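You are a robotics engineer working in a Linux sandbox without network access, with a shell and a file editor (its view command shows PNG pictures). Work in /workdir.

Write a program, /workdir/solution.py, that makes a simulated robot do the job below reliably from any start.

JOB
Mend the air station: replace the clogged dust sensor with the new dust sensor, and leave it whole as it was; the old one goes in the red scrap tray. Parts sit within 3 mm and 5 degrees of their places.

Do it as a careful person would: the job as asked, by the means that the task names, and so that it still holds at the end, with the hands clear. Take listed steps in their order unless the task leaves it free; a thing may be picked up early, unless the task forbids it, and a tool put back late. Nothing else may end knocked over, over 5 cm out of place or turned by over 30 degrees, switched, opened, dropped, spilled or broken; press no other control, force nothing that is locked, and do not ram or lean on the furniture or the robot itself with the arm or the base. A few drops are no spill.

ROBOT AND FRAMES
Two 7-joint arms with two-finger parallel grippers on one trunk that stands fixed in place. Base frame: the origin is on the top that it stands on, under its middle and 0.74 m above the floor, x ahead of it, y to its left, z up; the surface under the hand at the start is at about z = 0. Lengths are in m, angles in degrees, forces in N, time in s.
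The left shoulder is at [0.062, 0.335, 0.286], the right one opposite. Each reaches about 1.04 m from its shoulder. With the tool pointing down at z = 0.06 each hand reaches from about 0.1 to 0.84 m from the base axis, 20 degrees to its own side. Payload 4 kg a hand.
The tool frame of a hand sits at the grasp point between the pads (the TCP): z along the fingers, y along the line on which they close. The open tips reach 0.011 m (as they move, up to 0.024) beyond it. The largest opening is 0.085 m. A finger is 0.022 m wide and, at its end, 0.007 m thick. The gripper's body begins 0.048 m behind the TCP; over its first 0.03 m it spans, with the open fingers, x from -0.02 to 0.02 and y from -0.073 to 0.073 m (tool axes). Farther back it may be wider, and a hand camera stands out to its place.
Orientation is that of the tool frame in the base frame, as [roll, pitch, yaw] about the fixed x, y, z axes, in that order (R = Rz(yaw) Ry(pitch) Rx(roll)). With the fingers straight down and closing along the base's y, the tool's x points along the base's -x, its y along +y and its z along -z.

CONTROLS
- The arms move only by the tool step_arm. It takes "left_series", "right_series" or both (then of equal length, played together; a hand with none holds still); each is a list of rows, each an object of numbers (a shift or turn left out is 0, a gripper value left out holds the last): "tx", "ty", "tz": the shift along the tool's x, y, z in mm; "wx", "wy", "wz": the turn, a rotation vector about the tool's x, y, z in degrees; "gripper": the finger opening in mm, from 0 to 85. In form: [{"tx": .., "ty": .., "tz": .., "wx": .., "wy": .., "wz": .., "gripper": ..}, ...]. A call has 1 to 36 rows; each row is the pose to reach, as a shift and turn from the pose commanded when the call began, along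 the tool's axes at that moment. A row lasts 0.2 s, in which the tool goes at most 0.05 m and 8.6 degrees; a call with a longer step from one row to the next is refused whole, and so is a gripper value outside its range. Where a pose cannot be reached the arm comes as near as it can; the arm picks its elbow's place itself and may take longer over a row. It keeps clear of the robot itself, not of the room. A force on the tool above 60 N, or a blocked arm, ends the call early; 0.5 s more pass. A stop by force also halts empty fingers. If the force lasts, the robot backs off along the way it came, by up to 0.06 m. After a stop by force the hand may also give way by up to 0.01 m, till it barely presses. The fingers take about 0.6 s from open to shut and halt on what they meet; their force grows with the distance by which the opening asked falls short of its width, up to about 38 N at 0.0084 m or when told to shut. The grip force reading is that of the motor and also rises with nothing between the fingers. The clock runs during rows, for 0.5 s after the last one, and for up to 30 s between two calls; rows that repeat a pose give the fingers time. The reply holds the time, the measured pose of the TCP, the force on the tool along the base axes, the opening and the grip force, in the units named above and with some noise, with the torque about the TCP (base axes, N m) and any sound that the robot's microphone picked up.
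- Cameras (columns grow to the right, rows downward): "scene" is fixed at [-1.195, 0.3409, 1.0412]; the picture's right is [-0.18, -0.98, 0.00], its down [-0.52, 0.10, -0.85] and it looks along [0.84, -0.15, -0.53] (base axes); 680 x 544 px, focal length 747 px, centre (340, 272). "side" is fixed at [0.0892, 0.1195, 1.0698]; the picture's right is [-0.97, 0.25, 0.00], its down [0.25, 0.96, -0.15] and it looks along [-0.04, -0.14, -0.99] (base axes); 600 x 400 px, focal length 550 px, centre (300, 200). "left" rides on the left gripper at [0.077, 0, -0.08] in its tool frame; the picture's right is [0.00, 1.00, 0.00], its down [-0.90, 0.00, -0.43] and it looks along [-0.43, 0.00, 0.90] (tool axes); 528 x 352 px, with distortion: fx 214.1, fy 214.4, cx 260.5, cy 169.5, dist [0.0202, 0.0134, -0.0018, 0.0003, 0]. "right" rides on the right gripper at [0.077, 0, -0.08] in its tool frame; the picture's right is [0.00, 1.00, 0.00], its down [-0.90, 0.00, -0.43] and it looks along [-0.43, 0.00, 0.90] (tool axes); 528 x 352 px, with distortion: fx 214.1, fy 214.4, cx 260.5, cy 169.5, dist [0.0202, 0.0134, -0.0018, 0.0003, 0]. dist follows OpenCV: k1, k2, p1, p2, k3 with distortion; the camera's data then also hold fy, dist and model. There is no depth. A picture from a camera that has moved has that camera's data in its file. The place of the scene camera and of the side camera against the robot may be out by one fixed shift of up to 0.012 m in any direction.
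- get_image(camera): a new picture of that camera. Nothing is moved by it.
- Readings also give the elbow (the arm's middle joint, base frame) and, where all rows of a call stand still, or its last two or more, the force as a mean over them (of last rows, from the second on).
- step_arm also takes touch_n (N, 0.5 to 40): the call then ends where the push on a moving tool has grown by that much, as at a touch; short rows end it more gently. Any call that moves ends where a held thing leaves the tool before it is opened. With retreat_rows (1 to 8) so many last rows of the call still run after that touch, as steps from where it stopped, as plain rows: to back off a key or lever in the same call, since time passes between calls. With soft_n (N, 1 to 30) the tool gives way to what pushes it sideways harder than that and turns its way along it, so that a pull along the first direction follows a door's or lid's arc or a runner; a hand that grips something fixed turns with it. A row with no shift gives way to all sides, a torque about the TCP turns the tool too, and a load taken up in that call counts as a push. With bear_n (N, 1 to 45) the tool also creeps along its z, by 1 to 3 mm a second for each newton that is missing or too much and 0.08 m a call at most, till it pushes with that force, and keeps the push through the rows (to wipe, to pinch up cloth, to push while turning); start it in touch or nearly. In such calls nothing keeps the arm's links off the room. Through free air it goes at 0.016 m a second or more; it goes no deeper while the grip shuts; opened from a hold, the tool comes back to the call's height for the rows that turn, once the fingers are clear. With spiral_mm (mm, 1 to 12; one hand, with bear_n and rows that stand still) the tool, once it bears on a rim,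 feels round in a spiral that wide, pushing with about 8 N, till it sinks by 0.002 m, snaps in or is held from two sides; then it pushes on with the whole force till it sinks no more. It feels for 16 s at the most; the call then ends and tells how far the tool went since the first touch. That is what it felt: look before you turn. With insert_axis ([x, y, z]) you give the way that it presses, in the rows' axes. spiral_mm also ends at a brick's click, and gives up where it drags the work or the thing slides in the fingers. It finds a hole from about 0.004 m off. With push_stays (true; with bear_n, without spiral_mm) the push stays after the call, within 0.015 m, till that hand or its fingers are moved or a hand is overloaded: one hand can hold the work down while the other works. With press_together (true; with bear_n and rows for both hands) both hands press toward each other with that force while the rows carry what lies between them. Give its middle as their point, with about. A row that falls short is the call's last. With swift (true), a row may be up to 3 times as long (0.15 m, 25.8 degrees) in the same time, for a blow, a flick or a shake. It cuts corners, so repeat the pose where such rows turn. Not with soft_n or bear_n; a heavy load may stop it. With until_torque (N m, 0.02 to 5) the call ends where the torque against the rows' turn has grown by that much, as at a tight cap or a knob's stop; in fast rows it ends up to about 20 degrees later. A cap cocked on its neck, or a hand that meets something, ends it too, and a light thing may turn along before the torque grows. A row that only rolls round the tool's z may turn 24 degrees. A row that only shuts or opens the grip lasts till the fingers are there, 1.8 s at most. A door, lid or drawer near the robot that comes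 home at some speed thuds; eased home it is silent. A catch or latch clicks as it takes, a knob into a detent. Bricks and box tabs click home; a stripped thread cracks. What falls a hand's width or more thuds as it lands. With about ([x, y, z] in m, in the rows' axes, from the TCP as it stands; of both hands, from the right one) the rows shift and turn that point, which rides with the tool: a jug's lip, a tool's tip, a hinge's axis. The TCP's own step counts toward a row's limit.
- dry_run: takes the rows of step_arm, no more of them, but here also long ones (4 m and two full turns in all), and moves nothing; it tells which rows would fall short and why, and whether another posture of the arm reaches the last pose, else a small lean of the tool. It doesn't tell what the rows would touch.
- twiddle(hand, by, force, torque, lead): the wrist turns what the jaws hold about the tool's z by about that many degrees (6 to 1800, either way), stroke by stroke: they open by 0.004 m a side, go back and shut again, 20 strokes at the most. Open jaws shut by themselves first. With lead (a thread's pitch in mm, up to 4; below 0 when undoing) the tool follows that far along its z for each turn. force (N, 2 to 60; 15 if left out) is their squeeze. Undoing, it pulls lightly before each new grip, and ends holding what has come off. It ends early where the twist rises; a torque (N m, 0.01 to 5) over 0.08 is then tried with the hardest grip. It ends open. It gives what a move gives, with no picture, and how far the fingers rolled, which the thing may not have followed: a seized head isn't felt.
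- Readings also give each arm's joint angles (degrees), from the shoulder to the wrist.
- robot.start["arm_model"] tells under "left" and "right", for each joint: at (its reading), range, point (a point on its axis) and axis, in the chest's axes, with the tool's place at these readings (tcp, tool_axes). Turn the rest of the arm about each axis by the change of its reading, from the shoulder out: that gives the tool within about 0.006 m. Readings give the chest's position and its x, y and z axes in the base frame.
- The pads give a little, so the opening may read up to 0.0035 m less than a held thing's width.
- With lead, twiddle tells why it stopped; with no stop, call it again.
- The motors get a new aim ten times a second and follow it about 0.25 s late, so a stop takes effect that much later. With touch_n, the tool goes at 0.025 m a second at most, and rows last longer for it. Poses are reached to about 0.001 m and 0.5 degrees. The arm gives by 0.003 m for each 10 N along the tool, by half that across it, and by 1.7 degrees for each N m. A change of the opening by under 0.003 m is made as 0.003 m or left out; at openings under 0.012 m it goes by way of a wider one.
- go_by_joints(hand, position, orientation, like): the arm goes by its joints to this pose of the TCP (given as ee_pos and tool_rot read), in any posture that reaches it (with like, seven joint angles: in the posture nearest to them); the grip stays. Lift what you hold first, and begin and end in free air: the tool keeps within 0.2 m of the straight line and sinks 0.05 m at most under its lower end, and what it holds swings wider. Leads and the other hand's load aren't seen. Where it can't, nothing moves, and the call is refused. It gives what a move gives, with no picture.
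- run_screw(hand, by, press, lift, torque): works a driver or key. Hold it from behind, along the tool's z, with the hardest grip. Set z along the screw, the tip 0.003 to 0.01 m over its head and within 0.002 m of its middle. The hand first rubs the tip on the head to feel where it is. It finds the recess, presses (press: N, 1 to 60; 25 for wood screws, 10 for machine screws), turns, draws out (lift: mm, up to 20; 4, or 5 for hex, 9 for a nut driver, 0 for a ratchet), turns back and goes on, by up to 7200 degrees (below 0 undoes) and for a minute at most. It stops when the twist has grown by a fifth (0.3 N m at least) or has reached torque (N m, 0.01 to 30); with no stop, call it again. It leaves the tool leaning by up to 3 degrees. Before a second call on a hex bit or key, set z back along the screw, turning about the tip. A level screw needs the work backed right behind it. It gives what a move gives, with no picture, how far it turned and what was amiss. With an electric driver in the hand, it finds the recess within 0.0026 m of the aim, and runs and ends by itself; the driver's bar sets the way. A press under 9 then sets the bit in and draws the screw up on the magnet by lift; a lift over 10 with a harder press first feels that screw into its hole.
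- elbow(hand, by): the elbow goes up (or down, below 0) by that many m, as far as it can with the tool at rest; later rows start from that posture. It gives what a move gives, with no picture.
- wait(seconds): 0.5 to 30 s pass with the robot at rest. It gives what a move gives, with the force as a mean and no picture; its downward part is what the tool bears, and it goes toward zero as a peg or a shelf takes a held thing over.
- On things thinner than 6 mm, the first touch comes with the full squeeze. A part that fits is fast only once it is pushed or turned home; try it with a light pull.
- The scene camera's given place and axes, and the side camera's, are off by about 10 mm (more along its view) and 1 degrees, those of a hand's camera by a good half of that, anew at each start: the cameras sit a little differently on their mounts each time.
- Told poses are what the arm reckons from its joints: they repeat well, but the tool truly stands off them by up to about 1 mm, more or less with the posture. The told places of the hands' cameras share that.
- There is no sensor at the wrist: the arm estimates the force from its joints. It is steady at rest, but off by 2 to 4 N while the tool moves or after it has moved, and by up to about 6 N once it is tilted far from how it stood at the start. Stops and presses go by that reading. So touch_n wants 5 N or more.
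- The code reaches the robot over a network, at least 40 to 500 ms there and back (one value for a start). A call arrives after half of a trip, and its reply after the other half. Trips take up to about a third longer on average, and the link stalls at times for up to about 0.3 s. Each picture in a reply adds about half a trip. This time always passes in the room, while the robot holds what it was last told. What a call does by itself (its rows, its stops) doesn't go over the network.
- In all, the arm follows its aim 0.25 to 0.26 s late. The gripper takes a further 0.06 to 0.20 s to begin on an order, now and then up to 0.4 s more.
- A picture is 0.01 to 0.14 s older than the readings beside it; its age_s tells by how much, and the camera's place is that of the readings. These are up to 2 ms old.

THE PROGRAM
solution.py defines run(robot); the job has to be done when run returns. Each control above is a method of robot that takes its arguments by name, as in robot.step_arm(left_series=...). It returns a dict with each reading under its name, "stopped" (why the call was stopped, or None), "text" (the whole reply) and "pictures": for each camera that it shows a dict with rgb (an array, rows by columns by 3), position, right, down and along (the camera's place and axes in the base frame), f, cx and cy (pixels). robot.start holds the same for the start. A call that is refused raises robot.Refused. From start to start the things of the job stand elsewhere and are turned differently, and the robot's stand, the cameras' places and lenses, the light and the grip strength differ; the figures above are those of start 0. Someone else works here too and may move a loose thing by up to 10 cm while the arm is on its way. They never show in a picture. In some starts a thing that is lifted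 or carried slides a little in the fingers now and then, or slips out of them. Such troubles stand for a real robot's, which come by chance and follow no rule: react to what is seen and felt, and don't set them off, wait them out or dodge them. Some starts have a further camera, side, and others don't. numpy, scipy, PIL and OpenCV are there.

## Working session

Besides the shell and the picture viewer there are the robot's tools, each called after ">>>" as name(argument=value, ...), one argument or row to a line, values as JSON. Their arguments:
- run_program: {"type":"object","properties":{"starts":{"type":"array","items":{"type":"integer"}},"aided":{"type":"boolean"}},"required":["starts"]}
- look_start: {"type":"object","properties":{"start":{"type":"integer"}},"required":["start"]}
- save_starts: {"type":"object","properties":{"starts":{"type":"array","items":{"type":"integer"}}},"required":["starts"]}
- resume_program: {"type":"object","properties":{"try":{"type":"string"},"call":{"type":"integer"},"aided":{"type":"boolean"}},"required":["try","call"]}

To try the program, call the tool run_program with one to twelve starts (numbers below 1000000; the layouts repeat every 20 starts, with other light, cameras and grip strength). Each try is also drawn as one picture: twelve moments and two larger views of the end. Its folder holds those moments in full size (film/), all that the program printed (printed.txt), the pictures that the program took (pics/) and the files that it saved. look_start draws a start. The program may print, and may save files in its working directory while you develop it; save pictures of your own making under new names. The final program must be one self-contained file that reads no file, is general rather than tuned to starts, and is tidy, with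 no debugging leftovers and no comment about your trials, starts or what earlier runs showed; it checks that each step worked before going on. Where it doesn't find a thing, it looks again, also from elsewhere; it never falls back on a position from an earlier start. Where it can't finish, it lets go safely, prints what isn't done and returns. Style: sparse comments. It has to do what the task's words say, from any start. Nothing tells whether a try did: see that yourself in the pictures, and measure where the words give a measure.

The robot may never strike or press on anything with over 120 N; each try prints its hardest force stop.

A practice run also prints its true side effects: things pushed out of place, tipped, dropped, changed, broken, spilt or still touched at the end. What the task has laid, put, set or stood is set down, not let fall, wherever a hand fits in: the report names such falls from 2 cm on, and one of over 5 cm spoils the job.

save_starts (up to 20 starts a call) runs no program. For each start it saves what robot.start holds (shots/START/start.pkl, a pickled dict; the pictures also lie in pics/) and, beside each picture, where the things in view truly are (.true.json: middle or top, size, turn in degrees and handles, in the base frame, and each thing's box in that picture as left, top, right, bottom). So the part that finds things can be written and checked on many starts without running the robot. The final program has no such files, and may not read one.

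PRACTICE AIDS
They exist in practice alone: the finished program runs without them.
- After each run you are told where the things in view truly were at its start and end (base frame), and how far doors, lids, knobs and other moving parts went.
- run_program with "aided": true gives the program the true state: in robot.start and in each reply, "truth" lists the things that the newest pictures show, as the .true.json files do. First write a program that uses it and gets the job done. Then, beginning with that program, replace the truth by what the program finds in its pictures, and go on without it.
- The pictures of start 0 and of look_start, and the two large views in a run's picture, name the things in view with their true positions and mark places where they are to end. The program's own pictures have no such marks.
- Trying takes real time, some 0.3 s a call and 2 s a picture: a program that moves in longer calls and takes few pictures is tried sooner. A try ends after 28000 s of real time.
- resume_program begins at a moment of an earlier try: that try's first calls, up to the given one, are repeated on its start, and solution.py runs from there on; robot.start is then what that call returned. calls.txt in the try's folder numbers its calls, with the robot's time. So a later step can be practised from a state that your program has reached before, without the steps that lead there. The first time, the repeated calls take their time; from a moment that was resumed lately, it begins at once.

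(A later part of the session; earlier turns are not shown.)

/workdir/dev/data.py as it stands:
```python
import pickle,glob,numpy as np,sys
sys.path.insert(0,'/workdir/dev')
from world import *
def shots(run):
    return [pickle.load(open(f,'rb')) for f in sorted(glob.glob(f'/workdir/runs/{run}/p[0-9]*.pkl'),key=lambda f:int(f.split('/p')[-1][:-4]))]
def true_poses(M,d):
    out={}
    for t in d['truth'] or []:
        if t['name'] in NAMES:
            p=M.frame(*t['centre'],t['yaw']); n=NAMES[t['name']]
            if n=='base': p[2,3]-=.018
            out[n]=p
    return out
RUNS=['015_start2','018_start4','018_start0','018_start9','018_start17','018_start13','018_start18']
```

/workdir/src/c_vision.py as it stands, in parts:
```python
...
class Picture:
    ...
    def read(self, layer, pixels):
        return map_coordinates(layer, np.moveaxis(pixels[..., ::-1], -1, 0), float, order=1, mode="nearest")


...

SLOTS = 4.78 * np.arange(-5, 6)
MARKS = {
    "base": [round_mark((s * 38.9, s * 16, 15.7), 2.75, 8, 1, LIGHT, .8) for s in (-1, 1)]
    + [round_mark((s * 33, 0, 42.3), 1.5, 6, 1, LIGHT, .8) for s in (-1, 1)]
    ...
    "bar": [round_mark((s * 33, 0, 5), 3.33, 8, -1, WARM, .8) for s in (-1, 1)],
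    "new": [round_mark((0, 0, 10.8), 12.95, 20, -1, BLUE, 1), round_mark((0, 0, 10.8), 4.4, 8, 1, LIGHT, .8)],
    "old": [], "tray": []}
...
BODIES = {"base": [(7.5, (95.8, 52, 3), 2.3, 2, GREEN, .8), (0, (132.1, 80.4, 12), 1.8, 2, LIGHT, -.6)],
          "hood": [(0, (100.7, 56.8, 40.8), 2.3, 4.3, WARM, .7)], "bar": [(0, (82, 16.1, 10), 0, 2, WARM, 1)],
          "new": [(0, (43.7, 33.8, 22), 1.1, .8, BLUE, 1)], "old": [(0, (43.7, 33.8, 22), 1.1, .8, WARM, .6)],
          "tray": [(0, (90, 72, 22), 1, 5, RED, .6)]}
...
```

View /tmp/m.png

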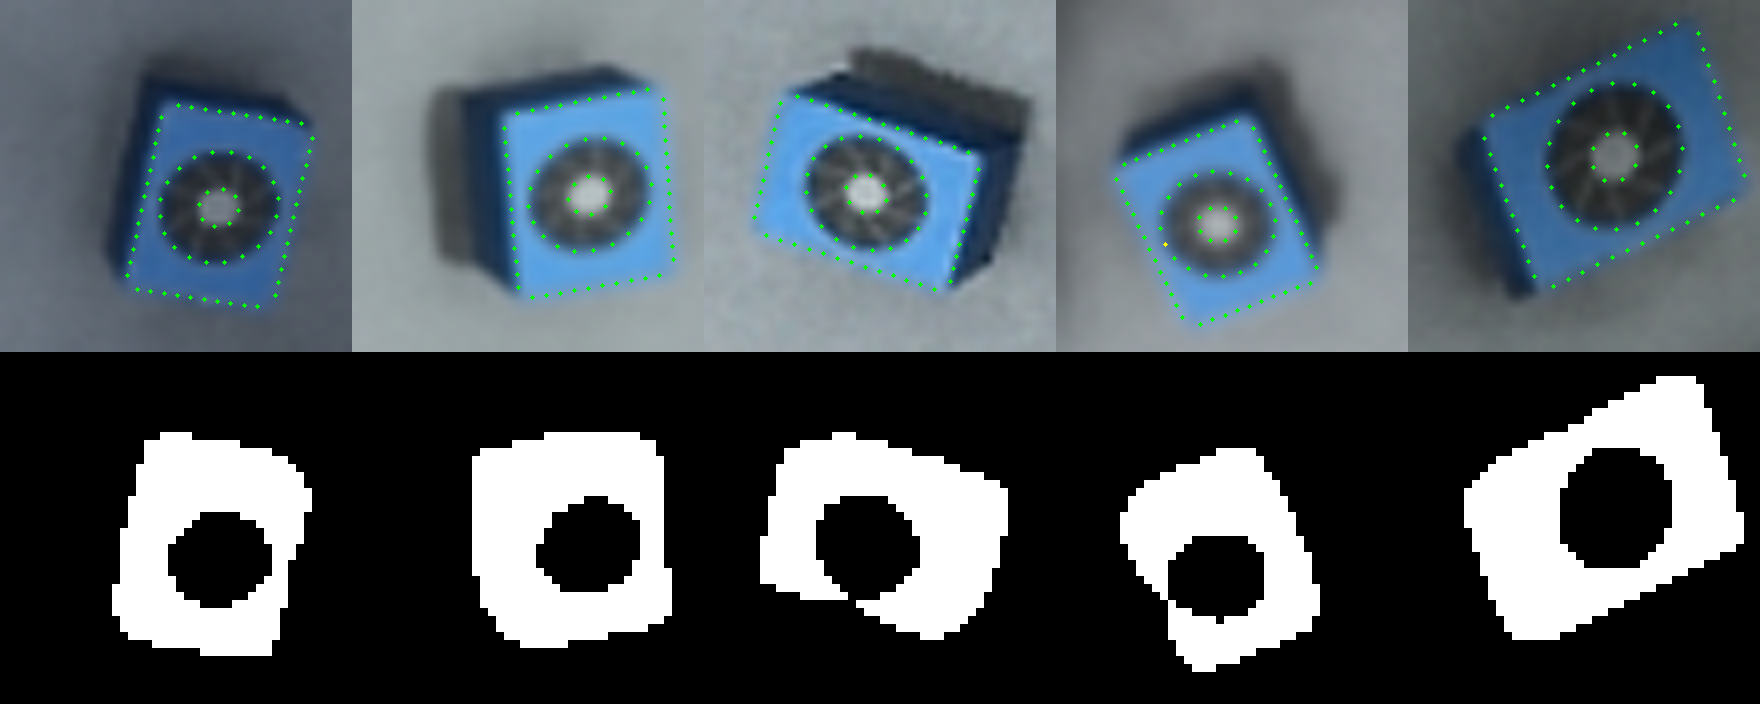

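```bash
cd /workdir && python - <<'E'
s=open('/workdir/src/c_vision.py').read()
s=s.replace("SLOTS = 4.78 *","SLOTS = 4.79 *").replace("20.4)","20.45)").replace("(0, 0, 10.8), 12.95","(0, 0, 11), 13").replace("(0, 0, 10.8), 4.4","(0, 0, 11), 4.4")
s=s.replace("(100.7, 56.8, 40.8), 2.3, 4.3","(100.7, 56.8, 40.9), 2.3, 4.2").replace("(82, 16.1, 10), 0","(82.15, 16.15, 10), 0").replace("(43.7, 33.8, 22), 1.1","(44.2, 34.05, 22), 1.2").replace("s * 38.9,","s * 39,")
open('/workdir/src/c_vision.py','w').write(s)
E
tail -12 runs/018_start18/trace.txt | cut -c1-330; python - <<'E'
import sys; sys.path.insert(0,'/workdir/dev')
from data import *
for r,n in (('018_start18','new dust sensor'),('018_start17','air station hood')):
    for i,d in enumerate(shots(r),1):
        t=[t for t in d['truth'] or [] if t['name']==n]
        if t and i>13: print(r,i,d['tag'],t[0]['centre'],t[0]['yaw'],d['readings'][d['hand']+'_ee_pos'])
E
grep -n "image" runs/018_start17/trace.txt | tail -6 | head -2; awk '$1>=150 && $1<=175' runs/018_start17/trace.txt | cut -c1-150
```

```text
94 182.3 straight<rise<put right 5 [0.2219, -0.0559, 0.0836] [180.0, 0.0, 35.2] F [-1.5, 0.0, 0.3] op 0.0441 0.1 oF [0.0, -0.5, 1.5] 
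95 184.3 fingers<reach<transfer<run right 1 [0.2217, -0.056, 0.0833] [-180.0, 0.0, 34.7] F [-1.0, 0.4, 0.2] op 0.06 0.0 oF [-0.2, -0.6, 1.6] 
96 186.2 swing<travel<make_room<go left None [0.1271, 0.1317, 0.1806] [179.9, 0.0, -55.3] F [-0.8, -1.7, 0.7] op 0.0687 0.0 oF [-0.9, 0.4, -0.1] 
97 188.4 swing<travel<make_room<go left None [0.1941, 0.1833, 0.1803] [180.0, -0.1, -20.4] F [0.1, -0.8, 0.4] op 0.0687 0.0 oF [-1.1, 0.4, 0.2] 
98 190.6 swing<travel<make_room<go left None [0.2614, 0.2345, 0.1802] [-179.8, 0.1, 14.0] F [-0.8, -1.9, 1.0] op 0.0687 0.1 oF [-0.9, 0.5, -0.3] 
99 192.7 swing<travel<make_room<go left None [0.3017, 0.2655, 0.1797] [-180.0, 0.0, 35.1] F [-0.5, -0.9, 1.3] op 0.0687 0.0 oF [-1.0, 0.4, 0.0] 
100 196.4 travel<go<watch_from right 15 [0.0699, 0.0524, 0.0824] [179.7, 7.9, 52.9] F [-0.1, 1.5, 1.6] op 0.0597 0.1 oF [-0.6, -0.9, 1.3] 
101 image right
102 197.9 travel<go<reach right 3 [0.0834, 0.0694, 0.0777] [-179.8, 8.0, 53.5] F [-1.5, 0.1, 1.6] op 0.0597 0.2 oF [-0.5, -1.0, 1.3] 
103 image right
104 198.9 straight<reach<transfer right 1 [0.0829, 0.0693, 0.067] [-179.9, 8.0, 53.0] F [-0.8, -0.1, 1.7] op 0.0597 0.1 oF [-0.4, -0.9, 1.1] 
105 201.9 feel<reach<transfer right 12 [0.0834, 0.0704, 0.0422] [-179.9, 8.1, 53.2] F [-0.8, -1.2, 1.8] op 0.06 0.0 oF [-0.4, -0.9, 1.2] ["stopped in row 12 (right hand): the force on the tool changed by as much as was asked; the commanded pose now lies on the row's line, as far along as the tool got"]
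018_start18 14 tray [0.082, 0.068, 0.011] 143.0 [0.179, -0.0862, 0.0696]
018_start18 15 tray [0.082, 0.068, 0.011] 143.0 [0.2213, -0.0568, 0.0692]
018_start18 16 new [0.082, 0.068, 0.011] 143.0 [0.0699, 0.0524, 0.0824]
018_start18 17 new [0.082, 0.068, 0.011] 143.0 [0.0834, 0.0694, 0.0777]
018_start17 14 bare [0.24, -0.14, 0.02] -111.0 [0.082, 0.1134, 0.0631]
018_start17 15 base [0.24, -0.14, 0.02] -111.0 [0.1699, 0.0719, 0.0974]
018_start17 16 base [0.24, -0.14, 0.02] -111.0 [0.1856, 0.1159, 0.092]
018_start17 17 tray [0.24, -0.14, 0.02] -111.0 [0.284, -0.0151, 0.0696]
018_start17 18 tray [0.24, -0.14, 0.02] -111.0 [0.3076, 0.0294, 0.0693]
018_start17 19 new [0.24, -0.14, 0.02] -111.0 [0.1035, -0.0758, 0.1022]
018_start17 20 new [0.24, -0.14, 0.02] -111.0 [0.1436, -0.0568, 0.0773]
018_start17 21 base [0.24, -0.14, 0.02] -111.0 [0.1688, 0.0712, 0.095]
018_start17 22 base [0.24, -0.14, 0.02] -111.0 [0.1857, 0.1161, 0.0945]
018_start17 23 bar [0.24, -0.14, 0.02] -111.0 [0.0835, 0.1154, 0.0758]
018_start17 24 bar [0.24, -0.14, 0.02] -111.0 [0.1001, 0.1599, 0.0711]
018_start17 25 base [0.24, -0.14, 0.02] -111.0 [0.1672, 0.0664, 0.0883]
018_start17 26 base [0.24, -0.14, 0.02] -111.0 [0.1856, 0.1166, 0.0883]
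018_start17 27 hood [0.337, -0.157, 0.02] -112.0 [0.2547, -0.1021, 0.0876]
018_start17 28 hood [0.337, -0.157, 0.02] -112.0 [0.3842, -0.0383, 0.1797]
018_start17 29 hood [0.337, -0.157, 0.02] -112.0 [0.3386, -0.1519, 0.0833]
018_start17 30 base [0.174, 0.087, 0.081] -111.0 [0.177, 0.0927, 0.1005]
018_start17 31 base [0.186, 0.114, 0.082] -111.0 [0.1884, 0.1202, 0.1013]
160:160 image right
172:172 image left
150 272.8 travel<go<reach right 4 [0.1001, 0.1599, 0.0711] [-179.8, -0.2, 69.1] F [3.8, -0.1, 0.7] op 0.0319 0.0 oF [1.7, -1.6, -0.6] 
151 image right
152 273.8 straight<reach<transfer right 1 [0.099, 0.16, 0.0604] [180.0, 0.5, 69.1] F [2.9, 1.0, -0.4] op 0.0319 0.1 oF [1.7, -1.6, -0.7] 
153 276.8 feel<reach<transfer right 12 [0.1007, 0.1601, 0.027] [-179.9, -0.1, 69.1] F [2.9, -1.0, 2.6] op 0.0319 0.0 oF [1.6, -1.6, -0.5] 
154 278.0 fingers<close_on<transfer<run right 1 [0.1007, 0.1602, 0.0273] [-179.8, -0.1, 69.1] F [2.9, -1.1, 2.9] op 0.016 36.0 oF [1.5, -1.6, -0.6] 
155 279.4 straight<rise<lift_out right 4 [0.1009, 0.1602, 0.0353] [-179.9, -0.2, 69.1] F [3.4, 2.1, 0.0] op 0.016 35.9 oF [1.8, -1.6, -0.4] 
156 280.8 straight<rise<lift_out right 4 [0.1009, 0.1604, 0.063] [-179.9, -0.2, 69.1] F [2.0, 2.0, 0.8] op 0.016 35.5 oF [1.8, -1.6, -0.5] 
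157 282.9 travel<go<watch_from right 7 [0.1672, 0.0664, 0.0883] [179.8, 0.0, 68.6] F [2.1, 1.9, 0.8] op 0.016 35.3 oF [1.7, -1.5, -0.6] 
158 image right
159 284.6 travel<go<hover right 4 [0.1856, 0.1166, 0.0883] [-179.8, -0.2, 69.2] F [1.9, -0.5, 1.4] op 0.016 35.3 oF [1.8, -1.5, -0.8] 
160 image right
161 285.8 feel<lower<put right 2 [0.1855, 0.1155, 0.0824] [179.8, 0.0, 69.1] F [2.3, 1.0, 1.3] op 0.016 35.8 oF [1.7, -1.5, -0.6] 
162 291.0 feel<lower<put right 27 [0.1857, 0.1161, 0.0642] [179.8, 0.0, 69.1] F [3.8, 0.2, 2.3] op 0.016 35.7 oF [1.8, -1.3, -0.6] ["stopped in row 23
163 292.0 fingers<put<transfer<run right 1 [0.1857, 0.116, 0.0642] [179.8, 0.0, 69.2] F [3.8, 0.5, 1.6] op 0.026 0.0 oF [1.6, -1.5, -0.5] 
164 293.6 straight<rise<put right 5 [0.186, 0.1158, 0.1092] [179.8, -0.1, 69.2] F [3.5, 1.2, 1.1] op 0.026 0.1 oF [1.7, -1.4, -0.6] 
165 294.8 fingers<reach<transfer<run left 1 [0.3895, 0.3297, 0.1806] [-179.7, -0.1, 49.9] F [1.7, -1.6, -0.3] op 0.0729 0.0 oF [3.8, 0.8, 1.5] 
166 299.7 travel<make_room<go right 17 [0.1256, -0.0164, 0.1648] [178.3, -4.0, 158.6] F [4.0, 0.9, 0.6] op 0.026 0.0 oF [1.6, -1.5, -0.6] 
167 301.4 swing<travel<make_room<go right None [0.0943, -0.0523, 0.1708] [176.8, -3.2, 177.4] F [3.1, 1.6, 0.6] op 0.026 0.1 oF [1.8, -1.6, -0.5] 
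168 303.7 swing<travel<make_room<go right None [0.0057, -0.0865, 0.1756] [178.7, -1.5, 173.5] F [3.4, 1.8, -0.2] op 0.026 0.0 oF [1.7, -1.4, -0.4] 
169 305.7 swing<travel<make_room<go right None [-0.0649, -0.1134, 0.1801] [179.8, 0.0, 169.9] F [3.1, 1.2, 0.4] op 0.026 0.0 oF [1.8, -1.5, -0.5] 
170 311.0 travel<go<watch_from left 23 [0.2652, -0.0673, 0.1063] [-178.3, 7.3, -97.9] F [1.2, 0.6, 0.6] op 0.0729 0.1 oF [3.3, 1.2, 0.3] 
171 312.6 travel<go<watch_from left 5 [0.2547, -0.1021, 0.0876] [179.9, 7.9, -110.9] F [2.1, -2.8, -0.4] op 0.0729 0.0 oF [3.3, 1.2, 0.2] 
172 image left
173 315.0 fingers<reach<transfer<run right 1 [-0.0647, -0.1134, 0.18] [179.8, 0.0, 169.9] F [3.2, 1.2, 0.2] op 0.0733 0.1 oF [2.1, -2.8, -0.3] 
174 320.8 travel<make_room<go left 23 [0.3569, 0.2266, 0.1698] [-178.4, -0.9, 11.5] F [2.5, -1.6, 1.3] op 0.0729 0.2 oF [3.3, 1.1, 0.4] 
175 322.0 swing<travel<make_room<go left None [0.3791, 0.2955, 0.1768] [-179.5, -0.4, 37.4] F [1.1, -1.5, 0.6] op 0.0729 0.2 oF [3.2, 1.1, 0.3] 
```

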